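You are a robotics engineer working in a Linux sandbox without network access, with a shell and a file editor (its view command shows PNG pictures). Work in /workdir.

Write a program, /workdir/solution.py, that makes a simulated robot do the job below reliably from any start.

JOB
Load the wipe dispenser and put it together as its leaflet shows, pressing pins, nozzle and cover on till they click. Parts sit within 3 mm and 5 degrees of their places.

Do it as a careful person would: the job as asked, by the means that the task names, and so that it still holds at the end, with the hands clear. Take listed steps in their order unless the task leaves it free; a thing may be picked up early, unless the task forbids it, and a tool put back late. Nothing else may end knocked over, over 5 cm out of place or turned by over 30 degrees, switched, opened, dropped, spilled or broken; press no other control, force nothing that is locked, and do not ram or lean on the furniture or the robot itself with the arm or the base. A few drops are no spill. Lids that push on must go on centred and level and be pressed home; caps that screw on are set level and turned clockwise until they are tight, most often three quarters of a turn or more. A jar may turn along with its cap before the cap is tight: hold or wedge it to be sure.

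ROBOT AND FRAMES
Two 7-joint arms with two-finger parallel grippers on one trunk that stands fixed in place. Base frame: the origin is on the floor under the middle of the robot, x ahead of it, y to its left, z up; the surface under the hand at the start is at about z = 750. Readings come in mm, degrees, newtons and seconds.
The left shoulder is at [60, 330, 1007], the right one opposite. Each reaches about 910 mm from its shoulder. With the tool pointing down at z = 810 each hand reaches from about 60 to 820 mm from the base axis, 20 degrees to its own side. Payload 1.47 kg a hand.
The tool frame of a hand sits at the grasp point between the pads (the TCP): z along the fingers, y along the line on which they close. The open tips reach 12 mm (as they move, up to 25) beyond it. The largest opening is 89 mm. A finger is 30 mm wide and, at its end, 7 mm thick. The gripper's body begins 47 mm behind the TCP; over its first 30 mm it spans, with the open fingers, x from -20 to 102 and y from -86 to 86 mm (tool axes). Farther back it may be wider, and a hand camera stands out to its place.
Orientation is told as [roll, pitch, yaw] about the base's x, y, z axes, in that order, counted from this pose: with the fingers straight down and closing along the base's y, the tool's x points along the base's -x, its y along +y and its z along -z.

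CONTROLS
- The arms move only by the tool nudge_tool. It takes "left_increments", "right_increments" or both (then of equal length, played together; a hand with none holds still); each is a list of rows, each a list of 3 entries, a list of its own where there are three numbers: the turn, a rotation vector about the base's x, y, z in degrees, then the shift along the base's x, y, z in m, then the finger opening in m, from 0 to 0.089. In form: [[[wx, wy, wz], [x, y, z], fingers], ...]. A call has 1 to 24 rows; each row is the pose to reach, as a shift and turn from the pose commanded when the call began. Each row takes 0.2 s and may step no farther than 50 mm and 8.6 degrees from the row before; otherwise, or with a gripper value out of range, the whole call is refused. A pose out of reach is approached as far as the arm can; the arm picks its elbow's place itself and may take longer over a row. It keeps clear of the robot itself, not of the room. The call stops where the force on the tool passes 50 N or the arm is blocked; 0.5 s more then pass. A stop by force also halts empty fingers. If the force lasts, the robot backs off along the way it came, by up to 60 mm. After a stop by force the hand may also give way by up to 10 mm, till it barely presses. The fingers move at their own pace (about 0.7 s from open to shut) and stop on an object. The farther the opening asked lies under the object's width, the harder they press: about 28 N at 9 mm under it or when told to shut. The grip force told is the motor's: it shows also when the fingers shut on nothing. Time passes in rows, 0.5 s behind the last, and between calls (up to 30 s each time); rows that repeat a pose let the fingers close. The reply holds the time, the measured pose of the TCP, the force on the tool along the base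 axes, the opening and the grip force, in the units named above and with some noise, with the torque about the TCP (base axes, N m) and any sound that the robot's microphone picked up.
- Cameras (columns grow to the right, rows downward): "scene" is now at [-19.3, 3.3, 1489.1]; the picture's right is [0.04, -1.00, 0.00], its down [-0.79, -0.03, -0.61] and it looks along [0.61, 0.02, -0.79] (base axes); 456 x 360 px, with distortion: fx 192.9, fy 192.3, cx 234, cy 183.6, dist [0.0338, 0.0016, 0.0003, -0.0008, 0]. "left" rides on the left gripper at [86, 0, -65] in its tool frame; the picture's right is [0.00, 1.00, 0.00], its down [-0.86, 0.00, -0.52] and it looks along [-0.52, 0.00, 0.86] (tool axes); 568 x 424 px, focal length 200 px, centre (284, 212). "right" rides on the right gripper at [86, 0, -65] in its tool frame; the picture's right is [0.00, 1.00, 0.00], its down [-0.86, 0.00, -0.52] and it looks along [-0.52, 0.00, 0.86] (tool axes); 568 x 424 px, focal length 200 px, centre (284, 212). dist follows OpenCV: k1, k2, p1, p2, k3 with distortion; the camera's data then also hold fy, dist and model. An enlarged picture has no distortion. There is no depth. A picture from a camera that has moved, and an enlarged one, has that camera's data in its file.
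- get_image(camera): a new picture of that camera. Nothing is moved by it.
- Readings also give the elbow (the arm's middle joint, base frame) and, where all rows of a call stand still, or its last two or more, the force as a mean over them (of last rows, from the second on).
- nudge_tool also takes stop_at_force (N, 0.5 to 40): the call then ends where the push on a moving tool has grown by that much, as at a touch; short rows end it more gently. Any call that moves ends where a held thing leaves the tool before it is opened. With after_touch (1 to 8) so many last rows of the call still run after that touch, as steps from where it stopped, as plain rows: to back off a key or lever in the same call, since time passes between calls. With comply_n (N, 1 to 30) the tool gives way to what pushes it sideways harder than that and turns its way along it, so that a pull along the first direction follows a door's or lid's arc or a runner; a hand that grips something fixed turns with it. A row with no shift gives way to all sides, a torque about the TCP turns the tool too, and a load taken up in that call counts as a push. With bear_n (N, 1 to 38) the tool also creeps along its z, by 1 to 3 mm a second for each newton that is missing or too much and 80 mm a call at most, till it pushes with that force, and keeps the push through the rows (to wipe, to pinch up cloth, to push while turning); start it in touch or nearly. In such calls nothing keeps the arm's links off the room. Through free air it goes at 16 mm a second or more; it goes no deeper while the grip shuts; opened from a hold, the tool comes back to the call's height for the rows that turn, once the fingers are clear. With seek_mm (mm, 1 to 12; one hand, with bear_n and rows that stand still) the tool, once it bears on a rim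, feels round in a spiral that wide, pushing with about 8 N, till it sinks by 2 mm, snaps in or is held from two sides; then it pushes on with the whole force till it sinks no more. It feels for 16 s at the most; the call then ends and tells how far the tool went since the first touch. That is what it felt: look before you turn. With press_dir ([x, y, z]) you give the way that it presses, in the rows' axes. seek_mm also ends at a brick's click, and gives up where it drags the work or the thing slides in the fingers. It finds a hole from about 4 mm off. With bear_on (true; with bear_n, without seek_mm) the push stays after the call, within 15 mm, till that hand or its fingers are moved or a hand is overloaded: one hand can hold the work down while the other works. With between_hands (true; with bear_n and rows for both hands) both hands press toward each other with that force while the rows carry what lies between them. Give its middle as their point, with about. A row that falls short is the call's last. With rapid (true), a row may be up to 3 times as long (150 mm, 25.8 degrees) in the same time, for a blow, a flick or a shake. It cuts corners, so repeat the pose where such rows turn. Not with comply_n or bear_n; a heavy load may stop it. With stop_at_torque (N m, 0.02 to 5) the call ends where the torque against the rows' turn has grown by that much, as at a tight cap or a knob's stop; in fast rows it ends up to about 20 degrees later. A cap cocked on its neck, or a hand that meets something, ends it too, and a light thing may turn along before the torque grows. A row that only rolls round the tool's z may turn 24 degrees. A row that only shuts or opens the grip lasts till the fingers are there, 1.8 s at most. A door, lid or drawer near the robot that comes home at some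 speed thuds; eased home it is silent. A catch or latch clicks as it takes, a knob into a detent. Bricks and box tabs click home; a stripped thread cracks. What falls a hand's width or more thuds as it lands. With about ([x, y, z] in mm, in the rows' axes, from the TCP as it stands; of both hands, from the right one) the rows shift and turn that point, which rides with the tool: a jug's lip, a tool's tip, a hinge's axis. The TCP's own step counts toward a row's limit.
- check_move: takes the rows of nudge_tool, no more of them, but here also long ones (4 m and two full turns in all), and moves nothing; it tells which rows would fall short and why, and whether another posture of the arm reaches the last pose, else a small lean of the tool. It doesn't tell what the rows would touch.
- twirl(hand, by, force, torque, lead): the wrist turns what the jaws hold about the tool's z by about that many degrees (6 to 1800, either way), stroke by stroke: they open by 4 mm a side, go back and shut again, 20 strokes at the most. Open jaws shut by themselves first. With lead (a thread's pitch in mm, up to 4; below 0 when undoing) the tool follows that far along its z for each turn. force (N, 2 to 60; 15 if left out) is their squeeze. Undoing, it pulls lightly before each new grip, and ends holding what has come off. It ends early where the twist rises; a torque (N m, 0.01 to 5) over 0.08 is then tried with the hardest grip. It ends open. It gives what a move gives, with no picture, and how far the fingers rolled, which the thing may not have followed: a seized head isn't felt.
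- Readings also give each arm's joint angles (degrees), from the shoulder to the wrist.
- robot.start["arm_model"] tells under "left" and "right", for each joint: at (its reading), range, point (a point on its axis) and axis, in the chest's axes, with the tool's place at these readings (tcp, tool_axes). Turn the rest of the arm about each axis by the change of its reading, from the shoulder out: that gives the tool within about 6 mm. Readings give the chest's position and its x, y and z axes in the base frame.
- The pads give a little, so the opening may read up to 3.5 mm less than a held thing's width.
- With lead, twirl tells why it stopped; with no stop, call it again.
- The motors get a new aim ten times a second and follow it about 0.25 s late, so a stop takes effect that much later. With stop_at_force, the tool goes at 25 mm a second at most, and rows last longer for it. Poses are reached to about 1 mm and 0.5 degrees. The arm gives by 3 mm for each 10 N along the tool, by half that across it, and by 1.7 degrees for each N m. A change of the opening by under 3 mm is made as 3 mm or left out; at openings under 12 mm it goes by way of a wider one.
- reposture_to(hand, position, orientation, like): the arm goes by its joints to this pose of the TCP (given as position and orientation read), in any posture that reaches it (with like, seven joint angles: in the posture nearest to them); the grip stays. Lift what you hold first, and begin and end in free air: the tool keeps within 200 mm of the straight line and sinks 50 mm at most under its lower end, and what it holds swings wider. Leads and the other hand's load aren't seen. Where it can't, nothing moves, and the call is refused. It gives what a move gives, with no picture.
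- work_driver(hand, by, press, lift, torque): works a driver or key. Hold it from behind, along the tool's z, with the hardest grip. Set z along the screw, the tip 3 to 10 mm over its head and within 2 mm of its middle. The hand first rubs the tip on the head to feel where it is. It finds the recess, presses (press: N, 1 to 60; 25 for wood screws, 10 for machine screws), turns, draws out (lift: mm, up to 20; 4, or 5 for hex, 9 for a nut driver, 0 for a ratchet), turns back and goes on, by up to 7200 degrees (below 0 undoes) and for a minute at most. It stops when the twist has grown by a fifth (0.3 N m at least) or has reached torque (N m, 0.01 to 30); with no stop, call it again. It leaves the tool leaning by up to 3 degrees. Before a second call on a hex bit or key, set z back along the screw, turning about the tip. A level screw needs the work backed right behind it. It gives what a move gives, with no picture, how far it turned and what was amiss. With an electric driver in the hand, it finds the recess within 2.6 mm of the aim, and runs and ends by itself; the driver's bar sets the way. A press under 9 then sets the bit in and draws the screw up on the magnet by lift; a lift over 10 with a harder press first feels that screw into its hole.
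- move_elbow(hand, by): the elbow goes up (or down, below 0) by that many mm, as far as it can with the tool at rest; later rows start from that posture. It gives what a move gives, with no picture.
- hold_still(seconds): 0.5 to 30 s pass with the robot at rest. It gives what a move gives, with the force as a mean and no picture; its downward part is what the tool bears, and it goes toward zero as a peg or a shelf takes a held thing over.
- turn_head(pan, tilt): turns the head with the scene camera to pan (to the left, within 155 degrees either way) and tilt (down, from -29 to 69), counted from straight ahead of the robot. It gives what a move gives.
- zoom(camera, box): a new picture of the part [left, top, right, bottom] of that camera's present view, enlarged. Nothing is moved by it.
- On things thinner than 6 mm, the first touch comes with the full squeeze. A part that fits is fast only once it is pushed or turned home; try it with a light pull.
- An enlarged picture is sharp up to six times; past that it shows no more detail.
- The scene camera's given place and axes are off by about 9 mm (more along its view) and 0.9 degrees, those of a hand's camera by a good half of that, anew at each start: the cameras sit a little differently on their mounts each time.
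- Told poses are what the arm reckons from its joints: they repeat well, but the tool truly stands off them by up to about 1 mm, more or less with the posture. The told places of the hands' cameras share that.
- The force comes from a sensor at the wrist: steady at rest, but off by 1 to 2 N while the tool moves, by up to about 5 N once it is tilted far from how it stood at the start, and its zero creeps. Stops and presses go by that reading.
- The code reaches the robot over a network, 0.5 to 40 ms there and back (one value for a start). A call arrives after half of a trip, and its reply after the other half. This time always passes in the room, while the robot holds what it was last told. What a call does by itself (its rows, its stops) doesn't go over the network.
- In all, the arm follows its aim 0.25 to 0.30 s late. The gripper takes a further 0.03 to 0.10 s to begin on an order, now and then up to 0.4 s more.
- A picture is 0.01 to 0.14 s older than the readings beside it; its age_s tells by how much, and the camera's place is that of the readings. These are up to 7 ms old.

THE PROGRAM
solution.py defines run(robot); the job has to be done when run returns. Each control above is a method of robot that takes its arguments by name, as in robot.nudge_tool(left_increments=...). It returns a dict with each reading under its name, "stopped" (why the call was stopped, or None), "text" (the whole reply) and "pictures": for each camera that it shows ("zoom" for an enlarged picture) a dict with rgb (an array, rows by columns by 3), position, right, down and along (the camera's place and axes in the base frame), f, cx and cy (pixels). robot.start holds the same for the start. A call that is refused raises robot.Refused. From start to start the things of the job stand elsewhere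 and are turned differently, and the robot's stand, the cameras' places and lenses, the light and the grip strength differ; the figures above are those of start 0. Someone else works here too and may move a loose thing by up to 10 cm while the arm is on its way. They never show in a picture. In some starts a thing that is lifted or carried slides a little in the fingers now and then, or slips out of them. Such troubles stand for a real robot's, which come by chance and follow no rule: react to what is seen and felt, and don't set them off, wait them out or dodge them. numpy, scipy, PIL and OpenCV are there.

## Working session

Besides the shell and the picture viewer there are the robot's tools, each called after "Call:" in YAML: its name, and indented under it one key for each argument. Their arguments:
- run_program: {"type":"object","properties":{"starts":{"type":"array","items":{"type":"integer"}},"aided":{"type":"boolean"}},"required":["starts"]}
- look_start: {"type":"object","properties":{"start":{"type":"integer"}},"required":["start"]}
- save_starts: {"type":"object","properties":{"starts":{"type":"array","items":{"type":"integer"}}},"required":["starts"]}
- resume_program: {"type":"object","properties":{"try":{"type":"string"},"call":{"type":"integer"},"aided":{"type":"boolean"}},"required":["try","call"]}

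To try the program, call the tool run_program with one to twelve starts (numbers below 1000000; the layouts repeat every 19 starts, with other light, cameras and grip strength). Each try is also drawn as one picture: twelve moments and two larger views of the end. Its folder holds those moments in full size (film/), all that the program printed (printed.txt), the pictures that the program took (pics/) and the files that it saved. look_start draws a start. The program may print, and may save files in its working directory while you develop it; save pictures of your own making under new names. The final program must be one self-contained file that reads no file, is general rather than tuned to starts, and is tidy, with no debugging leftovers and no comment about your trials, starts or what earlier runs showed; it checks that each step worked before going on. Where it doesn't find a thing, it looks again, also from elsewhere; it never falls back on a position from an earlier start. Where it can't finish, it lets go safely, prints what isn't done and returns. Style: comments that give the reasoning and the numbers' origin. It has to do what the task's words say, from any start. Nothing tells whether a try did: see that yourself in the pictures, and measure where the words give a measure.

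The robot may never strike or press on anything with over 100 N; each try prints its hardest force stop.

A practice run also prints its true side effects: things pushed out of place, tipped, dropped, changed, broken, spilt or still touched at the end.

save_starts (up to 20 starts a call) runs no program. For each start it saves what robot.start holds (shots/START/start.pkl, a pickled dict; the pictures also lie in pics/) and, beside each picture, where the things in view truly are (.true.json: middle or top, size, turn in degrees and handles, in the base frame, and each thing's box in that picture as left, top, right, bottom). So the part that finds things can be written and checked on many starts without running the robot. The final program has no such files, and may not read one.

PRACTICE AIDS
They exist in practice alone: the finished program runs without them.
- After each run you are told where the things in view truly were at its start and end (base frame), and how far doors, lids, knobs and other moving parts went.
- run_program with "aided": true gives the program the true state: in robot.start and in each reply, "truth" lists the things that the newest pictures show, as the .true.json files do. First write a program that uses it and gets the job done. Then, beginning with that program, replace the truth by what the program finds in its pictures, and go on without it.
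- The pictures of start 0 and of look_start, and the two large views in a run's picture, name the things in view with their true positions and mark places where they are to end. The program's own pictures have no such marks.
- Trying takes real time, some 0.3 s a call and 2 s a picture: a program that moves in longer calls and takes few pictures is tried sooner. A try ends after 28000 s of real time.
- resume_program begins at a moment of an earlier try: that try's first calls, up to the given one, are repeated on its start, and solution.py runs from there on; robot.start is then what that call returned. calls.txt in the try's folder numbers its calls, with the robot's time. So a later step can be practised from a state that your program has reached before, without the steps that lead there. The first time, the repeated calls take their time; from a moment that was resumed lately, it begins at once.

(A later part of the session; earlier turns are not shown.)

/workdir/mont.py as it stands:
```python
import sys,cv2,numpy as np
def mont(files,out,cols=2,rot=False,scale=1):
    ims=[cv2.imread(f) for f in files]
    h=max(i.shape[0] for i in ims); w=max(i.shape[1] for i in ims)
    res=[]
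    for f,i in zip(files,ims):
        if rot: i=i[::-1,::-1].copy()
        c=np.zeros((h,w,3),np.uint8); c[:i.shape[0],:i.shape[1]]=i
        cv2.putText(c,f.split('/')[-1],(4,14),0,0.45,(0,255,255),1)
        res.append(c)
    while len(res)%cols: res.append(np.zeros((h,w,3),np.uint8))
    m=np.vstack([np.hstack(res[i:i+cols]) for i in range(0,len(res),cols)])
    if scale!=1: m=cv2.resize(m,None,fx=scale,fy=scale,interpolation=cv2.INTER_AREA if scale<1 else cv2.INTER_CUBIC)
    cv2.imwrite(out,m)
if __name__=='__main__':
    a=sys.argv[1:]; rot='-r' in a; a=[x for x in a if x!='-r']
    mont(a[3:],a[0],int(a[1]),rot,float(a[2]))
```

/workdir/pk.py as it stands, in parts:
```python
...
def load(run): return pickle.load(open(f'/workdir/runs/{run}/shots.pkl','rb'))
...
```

View /workdir/start0/pics/000_scene.png

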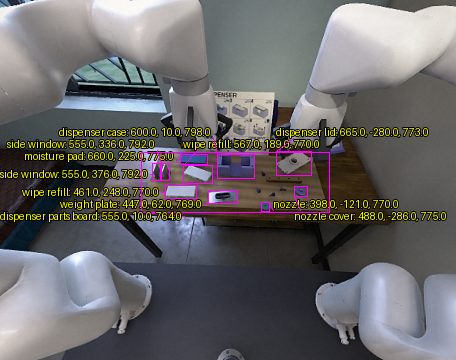

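```bash
cd /workdir; ls shots/0 shots/0/pics; python3 -c "
import json
d=json.load(open('shots/0/pics/000_scene.true.json'))
print(json.dumps(d)[:5000])
"; ls runs runs/009_start0; cat solution.py | tail -40
```

```text
shots/0:
pics
start.pkl

shots/0/pics:
000_left.json
000_left.png
000_left.true.json
000_right.json
000_right.png
000_right.true.json
000_scene.json
000_scene.png
000_scene.true.json
{"time_s": 0.0, "things": [{"name": "moisture pad", "centre": [660.0, 225.0, 775.0], "size": [127.0, 57.0, 10.0], "yaw": -90.0, "tilt": 0, "foot_top_z": [770.0, 780.0], "box": [180, 154, 207, 164]}, {"name": "wipe refill", "centre": [567.0, 189.0, 770.0], "size": [124.0, 56.0, 16.0], "yaw": 68.0, "tilt": 0, "foot_top_z": [762.0, 778.0], "box": [183, 165, 212, 183]}, {"name": "wipe refill", "centre": [461.0, 248.0, 770.0], "size": [124.0, 56.0, 16.0], "yaw": 91.0, "tilt": 0, "foot_top_z": [762.0, 778.0], "box": [165, 185, 196, 198]}, {"name": "weight plate", "centre": [447.0, 62.0, 769.0], "size": [124.0, 56.0, 14.0], "yaw": -80.0, "tilt": 0, "foot_top_z": [762.0, 776.0], "box": [208, 190, 237, 203]}, {"name": "side window", "centre": [555.0, 376.0, 792.0], "size": [55.0, 4.0, 59.0], "yaw": 0.0, "tilt": 2, "foot_top_z": [762.0, 821.0], "box": [152, 163, 160, 180]}, {"name": "side window", "centre": [555.0, 336.0, 792.0], "size": [55.0, 4.0, 59.0], "yaw": 0.0, "tilt": 2, "foot_top_z": [762.0, 821.0], "box": [161, 163, 169, 180]}, {"name": "dispenser lid", "centre": [665.0, -280.0, 773.0], "size": [168.0, 84.0, 22.0], "yaw": 127.0, "tilt": 0, "foot_top_z": [762.0, 784.0], "box": [276, 151, 311, 175]}, {"name": "corner pin", "centre": [585.0, -122.0, 770.0], "size": [16.0, 16.0, 27.0], "yaw": 21.0, "tilt": 90, "foot_top_z": [762.0, 778.0]}, {"name": "corner pin", "centre": [492.0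, -208.0, 770.0], "size": [16.0, 16.0, 27.0], "yaw": -105.0, "tilt": 90, "foot_top_z": [762.0, 778.0]}, {"name": "corner pin", "centre": [460.0, -155.0, 770.0], "size": [16.0, 16.0, 27.0], "yaw": 113.0, "tilt": 90, "foot_top_z": [762.0, 778.0]}, {"name": "corner pin", "centre": [485.0, -95.0, 770.0], "size": [16.0, 16.0, 27.0], "yaw": 27.0, "tilt": 90, "foot_top_z": [762.0, 778.0]}, {"name": "nozzle", "centre": [398.0, -121.0, 770.0], "size": [38.0, 38.0, 17.0], "yaw": 172.0, "tilt": 0, "foot_top_z": [762.0, 779.0], "box": [261, 202, 269, 211]}, {"name": "nozzle cover", "centre": [488.0, -286.0, 775.0], "size": [48.0, 48.0, 26.0], "yaw": -179.0, "tilt": 0, "foot_top_z": [762.0, 788.0], "box": [294, 186, 307, 196]}, {"name": "dispenser case", "centre": [600.0, 10.0, 798.0], "size": [168.0, 84.0, 72.0], "yaw": -90.0, "tilt": 0, "foot_top_z": [762.0, 834.0], "box": [217, 154, 254, 178]}, {"name": "dispenser parts board", "centre": [555.0, 10.0, 764.0], "size": [800.0, 320.0, 29.0], "yaw": -90.0, "tilt": 0, "foot_top_z": [750.0, 779.0], "box": [141, 152, 329, 212]}]}
runs:
002_start1
003_start0
004_start0
005_start0
006_start0
007_start0
008_start0
009_start0

runs/009_start0:
calls.txt
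film
film.png
pics
printed.txt
solution.py
        a.last=a.r.reposture_to(hand=hand,position=[float(v) for v in p],orientation=[float(v) for v in rpy],like=np.clip(q,k.rng[:,0]+2,k.rng[:,1]-2).tolist())
        a.show(hand,'rep %s dt %.1f'%(np.round(q).tolist(),a.last['time_s']-t))
    except a.r.Refused as e: print('REFUSED',p,rpy,q,e)
def aim(a,hand,P,dist,rpy):
    R=Rm(rpy)@R0
    p=np.array(P)-dist*(R@[-.5183,0,.8552])-R@[86,0,-65]
    rep(a,hand,p,rpy); a.go(hand,p,rpy,quiet=True)
def run(robot):
    a=A(robot); h='left'; rng=np.random.default_rng(1)
    rep(a,'right',[400,-350,1000],[0,0,-90])
    rep(a,'left',[560,100,900],[0,0,90])
    cmd=[np.array([560,100,900.]),Rm([0,0,90])]
    def rows(ps,**kw):
        rr=[[Rot.from_matrix(R@cmd[1].T).as_rotvec(degrees=True).tolist(),((p-cmd[0])/1000).tolist(),a.g[h]] for p,R in ps]
        a.last=robot.nudge_tool(left_increments=rr,**kw); cmd[:]=ps[-1]
    def err(tag):
        l=a.last; e=np.array(l[h+'_position'])-cmd[0]; w=Rot.from_matrix(Rm(l[h+'_orientation'])@cmd[1].T).as_rotvec(degrees=True)
        print(tag,e.round(1),w.round(1),l[h+'_wrist_force'],(l['stopped'] or '')[:50])
    for mode,(dp,dw) in enumerate(((3,1.5),(1.5,0.8),(5,2.5))):
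        for i in range(4):
            p=np.array([560,100,900.])+rng.uniform(-15,15,3); R=Rm([0,0,90]+rng.uniform(-2,2,3))
            o=(p+dp,Rot.from_rotvec([dw]*3,degrees=True).as_matrix()@R)
            rows([o,o,(p,R),(p,R),(p,R)]); err('diag%d'%mode)
            if i<2:
                rows([(p-[0,0,3*k],R) for k in (1,2,3,4,4,4)]); err('   down')
    # press on the board
    rep(a,'left',[560,110,900],[0,0,90]); cmd[:]=[np.array([560,110,900.]),Rm([0,0,90])]
    a.g[h]=0.0
    rows([(np.array([530,130,z]),cmd[1]) for z in (870.,840,820,800,792,792,792)]); err('over')
    rows([(np.array([530,130,z]),cmd[1]) for z in (790.,788,786,784,782)],stop_at_force=2); a.show(h)
    for n in (15,38):
        t=a.last['time_s']; a.last=robot.nudge_tool(left_increments=[[[0,0,0],[0,0,0],0]]*8,bear_n=n); a.show(h,'bear'); print(a.last['time_s']-t,a.last['text'][-200:])
    a.last=robot.nudge_tool(left_increments=[[[0,0,0],[0,0,0.03],0]]*3); a.show(h,'up')
    a.go(h,[530,130,790],[0,0,90])
    a.last=robot.nudge_tool(left_increments=[[[0,0,0],[0,0,-0.002*k],0] for k in range(1,12)],stop_at_force=36); a.show(h,'saf')
    a.last=robot.nudge_tool(left_increments=[[[0,0,0],[0,0,0.03],0]]*3); a.show(h,'up')
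    a.go(h,[530,130,790],[0,0,90])
    a.last=robot.nudge_tool(left_increments=[[[0,0,0],[0,0,-0.002*k],0] for k in (1,2,3,4,5,6,7,8,8,8)],comply_n=2); a.show(h,'comply')
    a.last=robot.nudge_tool(left_increments=[[[0,0,0],[0,0,0.03],0]]*3); a.show(h,'up')
    a.go(h,[530,130,950],[0,0,90]);  robot.get_image(camera='scene')
```

```bash
cd /workdir; python3 t1.py; cat runs/008_start0/printed.txt | head -80; python3 -c "
import pickle
s=pickle.load(open('shots/0/start.pkl','rb'))
print(s.keys()); print(s['arm_model']); print(s['text'][:1500])"
```

```text
[604.26  18.05 762.22] [-1.400e-01 -2.000e-02 -8.982e+01] 0.99 0.11
[607.71  14.01 761.53] [-7.000e-02  1.100e-01 -8.983e+01] 0.95 0.07
[607.41   8.38 761.56] [ 6.000e-02  1.400e-01 -8.984e+01] 1.0 0.08
[602.78   3.83 761.2 ] [ 6.000e-02  3.000e-02 -8.985e+01] 0.93 0.07
[596.77   3.23 761.5 ] [  0.13  -0.15 -89.88] 0.99 0.07
[607.41   7.63 764.19] [ 8.00e-02  4.00e-02 -8.98e+01] 0.96 0.08
[605.47  17.11 763.19] [-1.400e-01 -3.000e-02 -8.984e+01] 0.98 0.08
[592.54  14.33 762.07] [ 6.000e-02 -3.100e-01 -8.987e+01] 0.99 0.08
CAL [599.86  11.23 762.88] [  0.     0.   -90.03] 0.16543610677482692 [-7.05 -3.09 -2.31] [-0.13 -0.12  0.16]
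[601.52   8.86 762.99] [ 1.500e-01 -7.000e-02 -9.021e+01] 0.99 0.08
[602.47   9.76 763.03] [  0.32  -0.14 -90.23] 0.99 0.07
[602.05  10.5  762.88] [  0.15  -0.17 -90.21] 1.0 0.07
[601.48  11.17 762.9 ] [ 1.700e-01 -7.000e-02 -9.019e+01] 0.9 0.07
[600.28  11.57 762.92] [-7.000e-02 -0.000e+00 -9.021e+01] 0.98 0.07
[602.3   10.82 763.66] [ 1.700e-01  3.000e-02 -9.022e+01] 1.0 0.07
[601.85   8.97 763.36] [ 8.000e-02  3.000e-02 -9.017e+01] 0.97 0.07
CAL [600.78  10.16 763.13] [  0.     0.   -90.14] 0.16387725821639773 [ 0.34 -0.   -0.36] [ 0.09  0.21 -0.02]
pad_top [660.99 225.6  769.82] [ -0.14   0.39 -90.14] 1.0 0.04
pad_side [662.14 225.46 770.82] [ -0.38   0.28 -89.62] 0.99 0.04
refill_top [461.85 248.72 760.76] [ 6.000e-02 -3.500e-01  9.044e+01] 0.99 0.03
refill_side [465.03 248.3  761.91] [ 1.2 -0.3 91. ] 0.98 0.03
plate_top [447.88  62.26 763.02] [ -0.13   0.11 -80.58] 0.92 0.06
plate_side [446.57  61.82 763.36] [ -0.4    0.2  -80.47] 0.75 0.06
win_top [545.69 338.56 753.05] [ 1.26 13.58  0.19] 0.97 0.04
win_side [558.33 335.35 762.69] [-1.34  0.11 -0.07] 0.9 0.04
win_face [555.51 335.72 763.5 ] [-0.5   0.14  0.21] 0.74 0.04
lid_top [ 665.59 -277.8   763.2 ] [-5.0000e-02 -7.0000e-02  1.2742e+02] 1.0 0.06
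lid_held [ 666.3  -277.3   762.91] [ 1.0000e-02 -3.0000e-02  1.2742e+02] 1.0 0.04
nozzle_top [ 398.26 -119.83  762.66] [-0.43  0.05  0.05] 1.0 0.06
nozzle_held [ 400.85 -125.77  757.76] [-4.91 -0.01 -0.  ] 0.43 0.04
cover_top [ 488.63 -284.16  763.06] [ 0.11  0.34 -0.01] 1.0 0.05
cover_held [ 489.22 -284.01  762.64] [0.14 0.01 0.03] 0.95 0.03
pin_top [ 497.93 -193.26  769.  ] [   0.21   89.59 -104.14] 0.46 0.06
rack_top [ 550.2  -215.61  762.88] [-5.700e-01  8.000e-02 -8.996e+01] 1.0 0.03
rep [-3.0, -26.0, 0.0, 137.0, -0.0, 70.0, -93.0] dt 2.1 right [399.8, -350.6, 999.2] [-0.2, 0.2, -90.0] F [0.4, 0.1, -0.1] w 88.9 0.0 None [-2, -26, -1, 137, 0, 70, -93] 
rep [31.0, 34.0, 0.0, 81.0, 0.0, 65.0, -59.0] dt 2.4 left [600.3, 9.7, 899.3] [0.0, 0.0, 90.1] F [0.2, -0.4, 0.4] w 88.9 0.0 None [31, 34, -1, 80, 0, 65, -60] 
still [600.1, 9.8, 899.9] [-0.1, 0.0, 90.0] [0.0, -0.5, 0.4] 88.9 0.0 
+x [600.1, 9.8, 899.8] [-0.1, 0.0, 90.0] [-0.1, -0.4, 0.3] 88.9 0.0 
+x [600.9, 9.9, 899.7] [-0.1, 0.0, 90.0] [0.0, -0.2, 0.1] 88.9 0.2 
+x [600.9, 9.9, 899.7] [-0.1, 0.0, 90.0] [0.0, -0.2, 0.2] 88.9 0.0 
+x [600.8, 9.9, 899.7] [-0.1, 0.0, 90.0] [0.1, -0.3, 0.1] 88.9 0.1 
+x [600.9, 9.9, 899.7] [-0.1, 0.0, 90.0] [0.1, -0.2, 0.1] 88.9 0.0 
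-x [600.9, 9.9, 899.7] [-0.1, 0.0, 90.0] [0.0, -0.3, 0.3] 88.9 0.0 
-x [600.9, 9.9, 899.7] [-0.1, 0.0, 90.0] [0.0, -0.3, 0.3] 88.9 0.0 
-x [600.9, 9.9, 899.7] [-0.1, 0.0, 90.0] [0.1, -0.1, 0.2] 88.9 0.2 
-x [599.7, 9.8, 899.7] [-0.1, 0.0, 90.0] [0.1, -0.2, 0.0] 88.9 0.0 
-x [599.8, 9.8, 899.7] [-0.1, 0.0, 90.0] [0.2, 0.0, 0.0] 88.9 0.0 
+y [599.8, 9.8, 899.7] [-0.1, 0.0, 90.0] [0.1, -0.1, 0.0] 88.9 0.1 
+y [599.7, 10.9, 899.7] [-0.1, 0.0, 90.0] [-0.2, -0.2, 0.2] 88.9 0.0 
+y [599.7, 10.9, 899.6] [-0.1, 0.0, 90.0] [0.1, -0.2, 0.2] 88.9 0.0 
+y [599.7, 10.9, 899.7] [-0.1, 0.0, 90.0] [0.0, -0.2, 0.2] 88.9 0.0 
-z [599.8, 10.7, 897.6] [-0.1, 0.0, 90.0] [0.0, -0.2, -0.1] 88.9 0.0 
-z [599.9, 10.8, 895.8] [-0.1, 0.0, 90.0] [0.1, -0.2, 0.0] 88.9 0.2 
-z [599.9, 11.7, 893.7] [-0.1, 0.0, 90.0] [0.1, -0.3, 0.3] 88.9 0.0 
-z [600.2, 11.6, 891.8] [-0.1, 0.0, 90.0] [0.5, -0.4, 0.2] 88.9 0.0 
rx [600.2, 11.6, 891.8] [-0.1, 0.0, 90.0] [0.4, -0.4, 0.2] 88.9 0.1 
rx [600.3, 11.3, 891.9] [-0.1, -0.5, 90.0] [0.2, -0.5, 0.1] 88.9 0.1 
rx [600.3, 11.3, 892.0] [-0.1, -0.5, 90.0] [0.2, -0.4, 0.1] 88.9 0.2 
1.42 times; it has an f, cx and cy of its own (424, 568, 3) 283.7 261.3 301.0 ['stopped', 'text', '1.42 times; it has an f, cx and cy of its own', 'truth', 'pictures']
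2.12 times; it has an f, cx and cy of its own (424, 568, 3) 423.9 602.7 342.7
 left [599.2, 114.4, 900.4] [-0.1, -0.1, 90.0] F [0.0, -0.8, 0.2] w 0.0 22.5 None [24, 24, -2, 96, 1, 60, -69] 
 left [600.7, 116.1, 839.4] [0.3, 0.0, 90.0] F [-0.1, -0.4, -0.1] w 0.0 22.1 None [23, 29, -2, 99, 1, 52, -69] 
 left [600.2, 102.3, 840.6] [0.3, -0.2, 90.1] F [0.1, 3.0, 1.0] w 0.0 22.2 None [24, 30, -1, 97, 1, 53, -68] 
 left [600.1, 112.3, 899.7] [-0.2, 0.3, 90.1] F [0.5, -0.4, 0.5] w 74.4 0.1 None [23, 25, -1, 96, 1, 60, -68] 
 left [659.0, 224.3, 899.9] [-0.2, -0.2, 89.9] F [0.1, -0.4, -0.2] w 71.5 0.1 None [13, 30, -3, 87, 2, 63, -81] 
 left [660.5, 225.8, 793.5] [0.0, 0.2, 90.0] F [0.1, -0.5, 0.2] w 71.5 0.1 None [13, 38, -4, 92, 4, 49, -82] 
pad [660.6, 225.8, 794.3] [0.0, 0.2, 90.0] [0.2, -0.3, -0.2] 56.8 1.0 
pad [660.7, 225.8, 794.7] [0.0, 0.2, 90.0] [0.6, -0.2, 0.8] 54.8 2.8 
pad [660.6, 226.0, 795.1] [0.0, 0.2, 90.0] [-0.7, -0.1, 2.6] 53.2 5.8 
pad [660.7, 225.9, 795.3] [0.0, 0.2, 90.0] [0.5, -0.2, 2.6] 51.7 9.2 
 [660.8, 225.8, 794.4] [0.0, 0.2, 90.0] [0.3, -0.3, -0.1] 71.9 0.2 
 left [659.9, 225.0, 899.8] [0.1, -0.2, 90.0] F [0.1, -0.4, 0.4] w 71.9 0.0 None [13, 30, -4, 87, 2, 63, -81] 
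 left [460.6, 247.5, 899.8] [-0.2, 0.3, 91.0] F [-0.1, -0.6, 0.2] w 71.9 0.1 None [14, -7, -3, 136, 0, 50, -77] 
 left [460.9, 247.7, 787.1] [0.1, -0.3, 91.0] F [0.0, -0.3, 0.3] w 71.9 0.0 None [14, 8, -2, 141, 0, 31, -78] 
refill [460.9, 247.7, 787.2] [0.1, -0.3, 91.0] [0.2, -0.6, 0.4] 56.1 0.4 
refill [461.0, 247.7, 787.3] [0.1, -0.3, 91.0] [-0.1, -0.5, 1.2] 56.1 6.6 
refill [460.9, 247.8, 787.4] [0.1, -0.3, 91.0] [-0.1, -0.3, 0.5] 56.1 16.0 
refill [460.9, 247.8, 787.4] [0.1, -0.3, 91.0] [0.1, -0.1, 0.3] 56.1 27.3 
 [460.9, 247.8, 787.4] [0.1, -0.3, 91.0] [-0.1, -0.1, 0.5] 71.9 0.0 
 left [461.0, 248.3, 900.0] [0.0, -0.1, 91.0] F [0.4, -0.5, 0.3] w 71.9 0.1 None [14, -6, -2, 136, 0, 51, -77] 
 right [397.4, -119.4, 880.4] [0.1, -0.2, -90.3] F [0.2, -0.2, 0.1] w 54.8 0.1 None [11, -7, 21, 140, 3, 47, -60] 
 right [398.4, -120.2, 796.2] [0.0, 0.3, -89.8] F [0.3, -0.4, 0.1] w 54.8 0.1 None [11, 5, 21, 144, -3, 31, -56] 
nozzle [398.4, -120.2, 796.2] [0.0, 0.3, -89.8] [0.3, -0.4, 0.1] 38.1 0.1 
nozzle [398.5, -120.2, 796.3] [0.0, 0.3, -89.8] [0.4, -0.3, 0.3] 36.1 2.3 
 right [398.1, -120.0, 880.0] [0.1, -0.2, -89.8] F [0.2, -0.3, -0.3] w 36.1 2.4 None [11, -7, 21, 140, 3, 47, -61] 
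 right [664.5, -278.9, 879.4] [0.1, -0.1, -90.3] F [0.1, -0.2, 0.0] w 36.1 2.2 None [-2, 31, 9, 89, -5, 60, -82] 
 right [665.4, -278.8, 822.4] [-0.1, 0.0, -89.8] F [0.2, -0.5, 0.0] w 37.2 5.7 None [-2, 36, 8, 92, -6, 53, -82] 
 right [665.7, -278.6, 816.1] [-0.1, -0.1, -89.9] F [0.0, -0.1, 0.0] w 37.6 6.0 stopped in row 6 (right hand): the force on the tool changed by as much as was asked; the commanded pose now lies on the row's line, as far along as the tool got [-2, 36, 8, 92, -6, 52, -81] 
 [664.8, -278.6, 816.2] [-0.1, 0.0, -89.8] [0.0, -0.2, 0.1] 55.2 0.0 
 right [665.4, -279.0, 860.4] [-0.2, -0.1, -90.3] F [0.1, -0.4, 0.1] w 55.2 0.1 None [-2, 33, 9, 90, -6, 58, -81] 
 right [664.8, -278.6, 825.7] [0.5, 0.0, -89.8] F [0.0, -0.1, -0.2] w 0.0 17.1 None [-2, 35, 9, 93, -6, 52, -81] 
 right [664.7, -278.9, 819.0] [0.2, 0.0, -89.8] F [0.4, -0.3, 0.8] w 0.0 16.9 stopped in row 5 (right hand): the force on the tool changed by as much as was asked; the commanded pose now lies on the row's line, as far along as the tool got [-2, 36, 9, 93, -6, 52, -81] 
press [665.1, -278.8, 819.0] [0.3, 0.0, -89.8] [-0.2, -0.4, 3.3] 0.0 17.1 
[]
press [665.9, -278.6, 818.8] [0.3, 0.0, -89.8] [-2.0, -0.7, 6.3] 0.0 17.1 
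[]
press [666.0, -278.7, 818.8] [0.4, 0.0, -89.8] [-2.5, -0.8, 8.8] 0.0 16.7 
[]
press [666.3, -278.7, 818.7] [0.5, -0.1, -89.9] [-4.0, -0.8, 11.9] 0.0 17.0 
[]
press [667.0, -278.8, 818.6] [0.5, -0.1, -89.9] [-5.0, -1.0, 14.5] 0.0 17.3 
[]
press [667.3, -278.7, 818.6] [0.6, -0.1, -89.9] [-5.6, -1.0, 17.4] 0.0 16.6 
[]
press [667.8, -278.5, 818.5] [0.7, -0.1, -89.9] [-6.5, -1.2, 19.9] 0.0 17.0 
[]
joint angles: [-2.1, 36.1, 8.6, 92.2, -6.6, 51.6, -81.2]
right_elbow: [275.1, -329.9, 1213.1]
right joints allow a turn about the tool's z of: [290.0, -120.0]
chest position: [-0.3, 0.1, 1006.9]
chest axes: [[1.0, 0.0, 0.0006], [0.0, 1.0, -0.0002], [-0.0006, 0.0002, 1.0]]
head pan, tilt: [2.3, 52.2]
 right [661.9, -279.5, 866.0] [-0.3, 0.2, -89.9] F [0.0, -0.4, 0.1] w 69.5 0.1 None [-3, 32, 10, 90, -6, 58, -82] 
dict_keys(['stopped', 'text', 'time_s', 'left_position', 'left_orientation', 'left_wrist_force', 'left_ft_torque', 'left_grip_width', 'left_gripper_force', 'left_joint angles', 'left_elbow', 'right_position', 'right_orientation', 'right_wrist_force', 'right_ft_torque', 'right_grip_width', 'right_gripper_force', 'right_joint angles', 'right_elbow', 'chest position', 'chest axes', 'head pan, tilt', 'pictures', 'arm_model'])
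{'left': {'at': [50.29, -16.22, -12.08, 106.38, -3.37, 89.47, -141.28], 'range': [[-175.0, 175.0], [-116.0, 118.0], [-175.0, 175.0], [-3.0, 181.0], [-175.0, 175.0], [-95.0, 178.0], [-175.0, 175.0]], 'point': [[60.0, 330.0, 0.0], [60.0, 330.0, 0.0], [7.7, 392.9, 281.3], [47.7, 362.0, 295.7], [318.3, 151.0, 370.0], [318.3, 151.0, 370.0], [377.7, 103.5, 273.0]], 'axis': [[0.0, 0.0, -1.0], [0.7693, 0.6389, 0.0], [0.1784, -0.2148, -0.9602], [0.6238, 0.7794, -0.0584], [-0.7804, 0.6253, 0.0088], [0.6253, 0.7804, 0.0004], [-0.0006, -0.0001, 1.0]], 'slides': [False, False, False, False, False, False, False], 'tcp': [377.8, 103.5, 123.2], 'tool_axes': [[-1.0, -0.0003, -0.0005], [-0.0003, 1.0, 0.0001], [0.0006, 0.0001, -1.0]]}, 'right': {'at': [65.06, -29.58, -25.12, 115.22, -12.18, 92.02, -137.75], 'range': [[-175.0, 175.0], [-116.0, 118.0], [-175.0, 175.0], [-3.0, 181.0], [-175.0, 175.0], [-95.0, 178.0], [-175.0, 175.0]], 'point': [[60.0, -330.0, 0.0], [60.0, -330.0, 0.0], [-1.0, -461.2, 254.8], [36.6, -433.1, 278.3], [298.3, -215.7, 365.6], [298.3, -215.7, 365.6], [354.3, -164.6, 268.5]], 'axis': [[0.0, 0.0, 1.0], [-0.9067, 0.4217, 0.0], [-0.2082, -0.4476, 0.8696], [-0.6653, 0.7166, 0.2096], [0.7373, 0.6747, 0.0338], [-0.6751, 0.7378, -0.0012], [-0.0002, -0.0019, -1.0]], 'slides': [False, False, False, False, False, False, False], 'tcp': [354.3, -164.9, 118.7], 'tool_axes': [[-1.0, -0.0036, 0.0002], [-0.0036, 1.0, -0.0019], [-0.0002, -0.0019, -1.0]]}}
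time_s: 0.0
left_position: [377.6, 103.6, 1130.3]
left_orientation: [0.0, 0.0, 0.0]
left_wrist_force: [0.0, 0.0, 0.0]
left_ft_torque: [0.0, 0.0, 0.0]
left_grip_width: 88.9
left_gripper_force: 0.0
left_joint angles: [50.3, -16.2, -12.1, 106.4, -3.4, 89.5, -141.3]
left_elbow: [47.9, 362.0, 1302.9]
right_position: [354.5, -164.9, 1125.7]
right_orientation: [-0.1, 0.0, 0.2]
right_wrist_force: [0.0, 0.0, 0.0]
right_ft_torque: [0.0, 0.0, 0.0]
right_grip_width: 88.9
right_gripper_force: 0.1
right_joint angles: [65.1, -29.6, -25.1, 115.2, -12.2, 92.0, -137.7]
right_elbow: [37.1, -433.1, 1285.1]
chest position: [0.2, -0.0, 1006.9]
chest axes: [[1.0, 0.0, 0.0], [0.0, 1.0, 0.0], [0.0, 0.0, 1.0]]
head pan, tilt: [2.3, 52.2]
```

View /workdir/pics/m1.png

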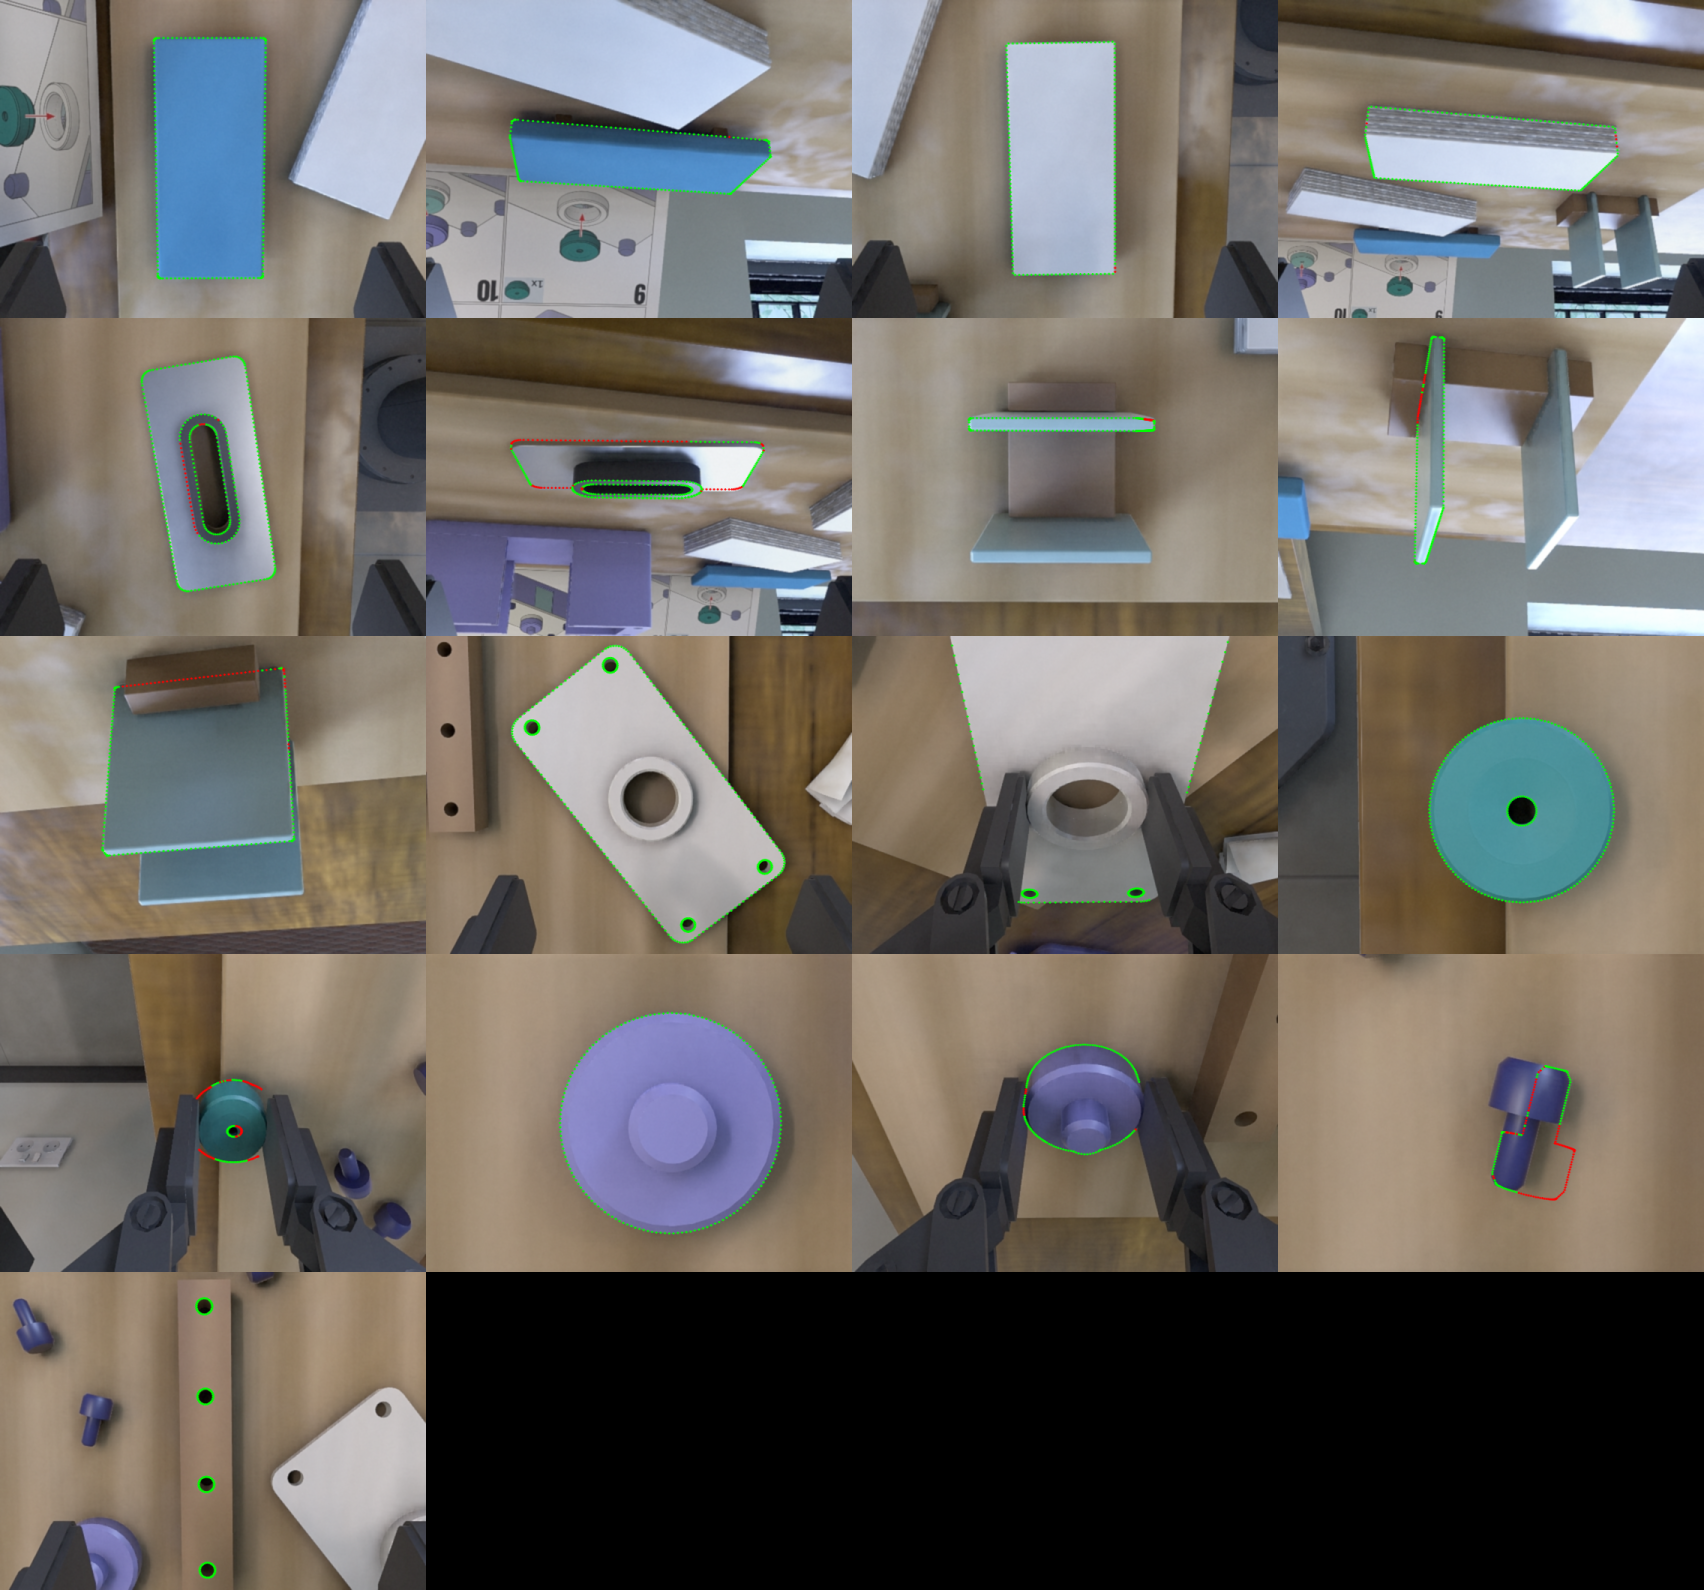

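```bash
cd /workdir; cat runs/009_start0/printed.txt | cut -c1-230 | head -60; cat runs/009_start0/calls.txt | head -8 | cut -c1-200; python3 - <<'E'
import pickle,numpy as np
for i in range(19):
    s=pickle.load(open(f'shots/{i}/start.pkl','rb'))
    print(i,s['left_position'],s['left_orientation'],s['right_position'],s['right_orientation'],s['head pan, tilt'],s['chest position'])
E
python3 mont.py pics/m1.png 4 0.8 shots/{1,2,5,9}/pics/000_left.png shots/{1,2,5,9}/pics/000_right.png shots/{11,13,14,17}/pics/000_right.png
```

```text
rep [-3.0, -26.0, 0.0, 137.0, -0.0, 70.0, -93.0] dt 2.1 right [399.8, -350.6, 999.2] [-0.2, 0.2, -90.0] F [0.4, 0.1, -0.1] w 88.9 0.0 None [-2, -26, -1, 137, 0, 70, -93] 
rep [25.0, 19.0, 0.0, 104.0, 0.0, 57.0, -65.0] dt 2.3 left [559.9, 99.8, 899.8] [-0.1, 0.0, 90.1] F [0.2, -0.7, 0.6] w 88.9 0.0 None [25, 19, 0, 104, 0, 57, -65] 
diag0 [-0.5  0.2  0.1] [ 0.2 -0.1  0.3] [0.4, -0.4, -0.2] 
   down [-0.4 -0.4 -0.2] [ 0.1 -0.1  0.1] [0.3, -0.1, 0.3] 
diag0 [-0.2  0.5  0.5] [ 0.  -0.2 -0. ] [0.2, -0.3, -0.2] 
   down [-0.2  0.4  0.3] [ 0.  -0.2 -0. ] [0.4, -0.4, -0.2] 
diag0 [ 0.1  0.2 -0.2] [ 0.2 -0.  -0.1] [0.1, -0.7, 0.5] 
diag0 [-0.2  0.4  0.1] [-0.2  0.3 -0.1] [-0.1, -0.5, 0.2] 
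diag1 [-0.2  0.2 -0. ] [-0.2  0.2  0. ] [0.1, -0.6, 0.0] 
   down [-0.1 -0.  -0.5] [-0.2  0.3  0. ] [-0.1, -0.3, 0.2] 
diag1 [ 0.2  0.1 -0.2] [ 0.2 -0.  -0.2] [0.4, -0.1, -0.1] 
   down [ 0.  -0.1 -0. ] [ 0.2 -0.  -0.2] [0.1, -0.6, 0.7] 
diag1 [ 0.2 -0.3  0.1] [ 0.1 -0.   0.1] [-0.1, -0.4, 0.1] 
diag1 [-0.1 -0.2  0. ] [ 0.2  0.2 -0. ] [0.2, -0.2, 0.2] 
diag2 [-0.   0.3  0.5] [ 0.2 -0.1  0.1] [0.3, -0.2, 0.1] 
   down [ 0.2  0.3 -0.3] [ 0.2 -0.1  0.1] [0.0, -0.5, 0.0] 
diag2 [-0.3  0.4  0.1] [ 0.1 -0.1  0. ] [0.4, -0.7, 0.4] 
   down [-0.1  0.4  0.1] [ 0.1 -0.1  0. ] [0.5, -0.3, 0.1] 
diag2 [ 0.1  0.5 -0.2] [ 0.   0.  -0.1] [0.3, -0.6, 0.0] 
diag2 [-0.2  0.2 -0.2] [ 0.  -0.1 -0.1] [0.1, -0.6, 0.1] 
rep [24.0, 18.0, 0.0, 105.0, 0.0, 57.0, -66.0] dt 0.9 left [559.4, 110.4, 899.2] [-0.1, -0.1, 90.1] F [0.2, 0.1, 0.1] w 88.9 0.1 None [22, 18, 2, 105, -1, 57, -66] 
over [ 0.3 -0.1 10.2] [ 0.3 -0.1  0.1] [-7.7, 2.7, 20.1] 
 left [530.0, 130.0, 802.3] [-0.1, -0.3, 90.1] F [-0.4, 0.4, 2.0] w 0.0 21.8 stopped in row 2 (left hand): the force on the tool changed by as much as was asked; the commanded pose now lies on the row's line, as far along as the t
bear left [530.1, 130.1, 802.3] [-0.1, -0.1, 90.2] F [-7.4, 2.7, 16.4] w 0.0 22.1 None [21, 21, 2, 119, -1, 40, -66] 
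2.1999999999999957 
left joints allow a turn about the tool's z of: [150.0, -280.0]
chest position: [-0.2, -0.0, 1006.9]
chest axes: [[1.0, 0.0, 0.0005], [0.0, 1.0, 0.0], [-0.0005, 0.0, 1.0]]
head pan, tilt: [2.3, 52.2]
bear left [530.1, 129.9, 802.1] [-0.1, -0.5, 90.3] F [-17.6, 6.9, 37.7] w 0.0 21.9 None [22, 22, 2, 118, -2, 40, -65] 
2.200000000000003 ]
left joints allow a turn about the tool's z of: [150.0, -280.0]
chest position: [-0.9, 0.0, 1006.9]
chest axes: [[1.0, 0.0, 0.0011], [0.0, 1.0, 0.0], [-0.0011, 0.0, 1.0]]
head pan, tilt: [2.3, 52.2]
up left [530.0, 130.1, 813.0] [-0.1, 0.2, 90.1] F [0.3, -0.3, 0.1] w 0.0 22.9 None [21, 20, 2, 119, -1, 41, -66] 
 left [530.3, 130.0, 802.4] [-0.1, 0.0, 90.1] F [0.1, -0.5, 0.8] w 0.0 22.2 stopped in row 3 (left hand): the force on the tool passed its limit at 50 N (the readings are from after the stop); the commanded pose is now the measure
saf left [530.3, 130.3, 802.4] [-0.1, 0.0, 90.2] F [-1.2, 0.4, 2.6] w 0.0 22.0 stopped in row 10 (left hand): the force on the tool changed by as much as was asked; the commanded pose now lies on the row's line, as far along as th
up left [530.6, 130.4, 832.3] [-0.2, 0.1, 90.2] F [0.3, -0.4, 0.6] w 0.0 22.7 None [20, 18, 3, 118, -1, 44, -66] 
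 left [534.8, 127.1, 802.3] [-0.7, 0.2, 90.2] F [-1.5, -0.5, 20.6] w 0.0 22.3 None [20, 22, 3, 118, -2, 40, -65] 
comply left [528.9, 129.3, 802.0] [4.0, -3.8, 90.0] F [2.6, -1.0, 11.6] w 0.0 23.0 None [22, 24, 2, 113, -4, 48, -64] 
up left [524.6, 131.2, 823.7] [4.9, -3.9, 90.0] F [-0.1, -0.1, 0.4] w 0.0 22.9 None [21, 22, 2, 113, -3, 52, -64] 
 left [529.8, 129.7, 950.7] [0.1, -0.1, 90.1] F [0.2, -0.5, 0.1] w 0.0 22.8 None [20, 9, 4, 109, -1, 62, -66] 
1 2.1 s reposture_to
2 4.4 s reposture_to
3 6.0 s nudge_tool
4 7.8 s nudge_tool
5 9.4 s nudge_tool
6 11.2 s nudge_tool
7 12.8 s nudge_tool
8 14.4 s nudge_tool
0 [377.6, 103.6, 1130.3] [0.0, 0.0, 0.0] [354.5, -164.9, 1125.7] [-0.1, 0.0, 0.2] [2.3, 52.2] [0.2, -0.0, 1006.9]
1 [379.3, 96.0, 1095.9] [-0.2, 0.0, 0.1] [432.1, -302.3, 1037.8] [0.0, 0.0, 0.0] [-3.3, 51.9] [0.0, -0.1, 1007.1]
2 [459.8, 53.2, 1003.4] [0.0, 0.0, 0.1] [468.4, -387.7, 1081.5] [0.0, 0.0, 0.1] [3.9, 57.9] [0.1, 0.0, 1006.9]
3 [387.4, 57.8, 1084.2] [0.0, 0.0, 0.0] [352.0, -300.4, 1132.2] [0.0, 0.0, 0.1] [-2.0, 58.4] [0.0, 0.1, 1007.1]
4 [496.0, 86.5, 1051.9] [0.0, -0.1, 0.0] [372.6, -274.6, 1080.7] [0.0, 0.0, 0.0] [-4.7, 56.6] [0.3, -0.0, 1006.9]
5 [416.6, 200.9, 1086.8] [0.0, 0.0, 0.0] [431.8, -166.4, 1027.4] [0.0, 0.1, -0.1] [8.6, 49.8] [0.1, -0.1, 1007.0]
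6 [459.5, 55.8, 1003.2] [0.0, 0.0, 0.0] [400.6, -312.8, 1053.6] [0.0, 0.0, 0.0] [-3.4, 53.0] [-0.0, 0.0, 1007.0]
7 [387.0, 60.5, 1091.8] [0.0, 0.0, 0.0] [435.9, -318.4, 1044.8] [0.1, -0.1, 0.0] [1.5, 57.2] [-0.0, -0.1, 1006.9]
8 [389.6, 42.5, 1085.5] [-0.1, -0.1, 0.0] [408.8, -343.4, 1054.5] [0.0, 0.0, 0.0] [0.6, 58.8] [0.0, 0.0, 1007.1]
9 [442.1, 139.1, 1054.6] [0.0, 0.0, 0.0] [415.4, -204.9, 1079.8] [0.0, -0.1, -0.1] [-2.3, 60.1] [0.1, -0.0, 1006.9]
10 [491.6, 13.8, 1076.6] [0.0, 0.0, 0.0] [448.1, -458.7, 1051.5] [-0.2, 0.1, -0.1] [1.4, 58.3] [0.0, 0.2, 1006.9]
11 [440.2, 143.3, 1062.0] [0.0, 0.0, 0.0] [347.1, -181.2, 1100.5] [0.0, 0.0, 0.0] [5.1, 52.7] [0.0, -0.1, 1007.1]
12 [433.9, 162.2, 1064.0] [0.0, -0.1, 0.1] [400.2, -230.8, 1045.9] [-0.1, 0.0, 0.1] [-1.8, 52.8] [0.1, 0.0, 1006.9]
13 [386.2, 64.2, 1052.2] [0.0, 0.0, -0.1] [382.1, -261.3, 1091.1] [-0.2, -0.2, -0.1] [-0.4, 49.9] [-0.3, -0.0, 1007.0]
14 [385.6, 68.5, 1108.1] [-0.1, -0.1, 0.0] [377.7, -267.3, 1071.6] [0.0, 0.0, 0.1] [-1.9, 58.2] [-0.3, -0.1, 1006.9]
15 [384.3, 75.3, 1056.1] [0.0, 0.0, 0.0] [375.1, -271.1, 1089.0] [0.0, 0.0, 0.0] [1.1, 56.2] [-0.1, 0.2, 1007.1]
16 [374.3, 116.6, 1129.6] [0.1, 0.0, 0.1] [358.2, -158.3, 1101.6] [0.0, 0.0, 0.0] [8.8, 60.4] [0.1, -0.1, 1006.8]
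17 [442.3, 135.8, 1035.3] [0.0, 0.0, 0.0] [416.7, -199.3, 1067.8] [-0.1, 0.0, 0.2] [5.9, 56.5] [-0.1, 0.1, 1007.1]
18 [452.9, 94.8, 1032.9] [0.0, 0.0, 0.0] [366.9, -280.7, 1102.8] [0.1, 0.0, 0.0] [-6.8, 52.6] [0.0, -0.1, 1007.0]
```

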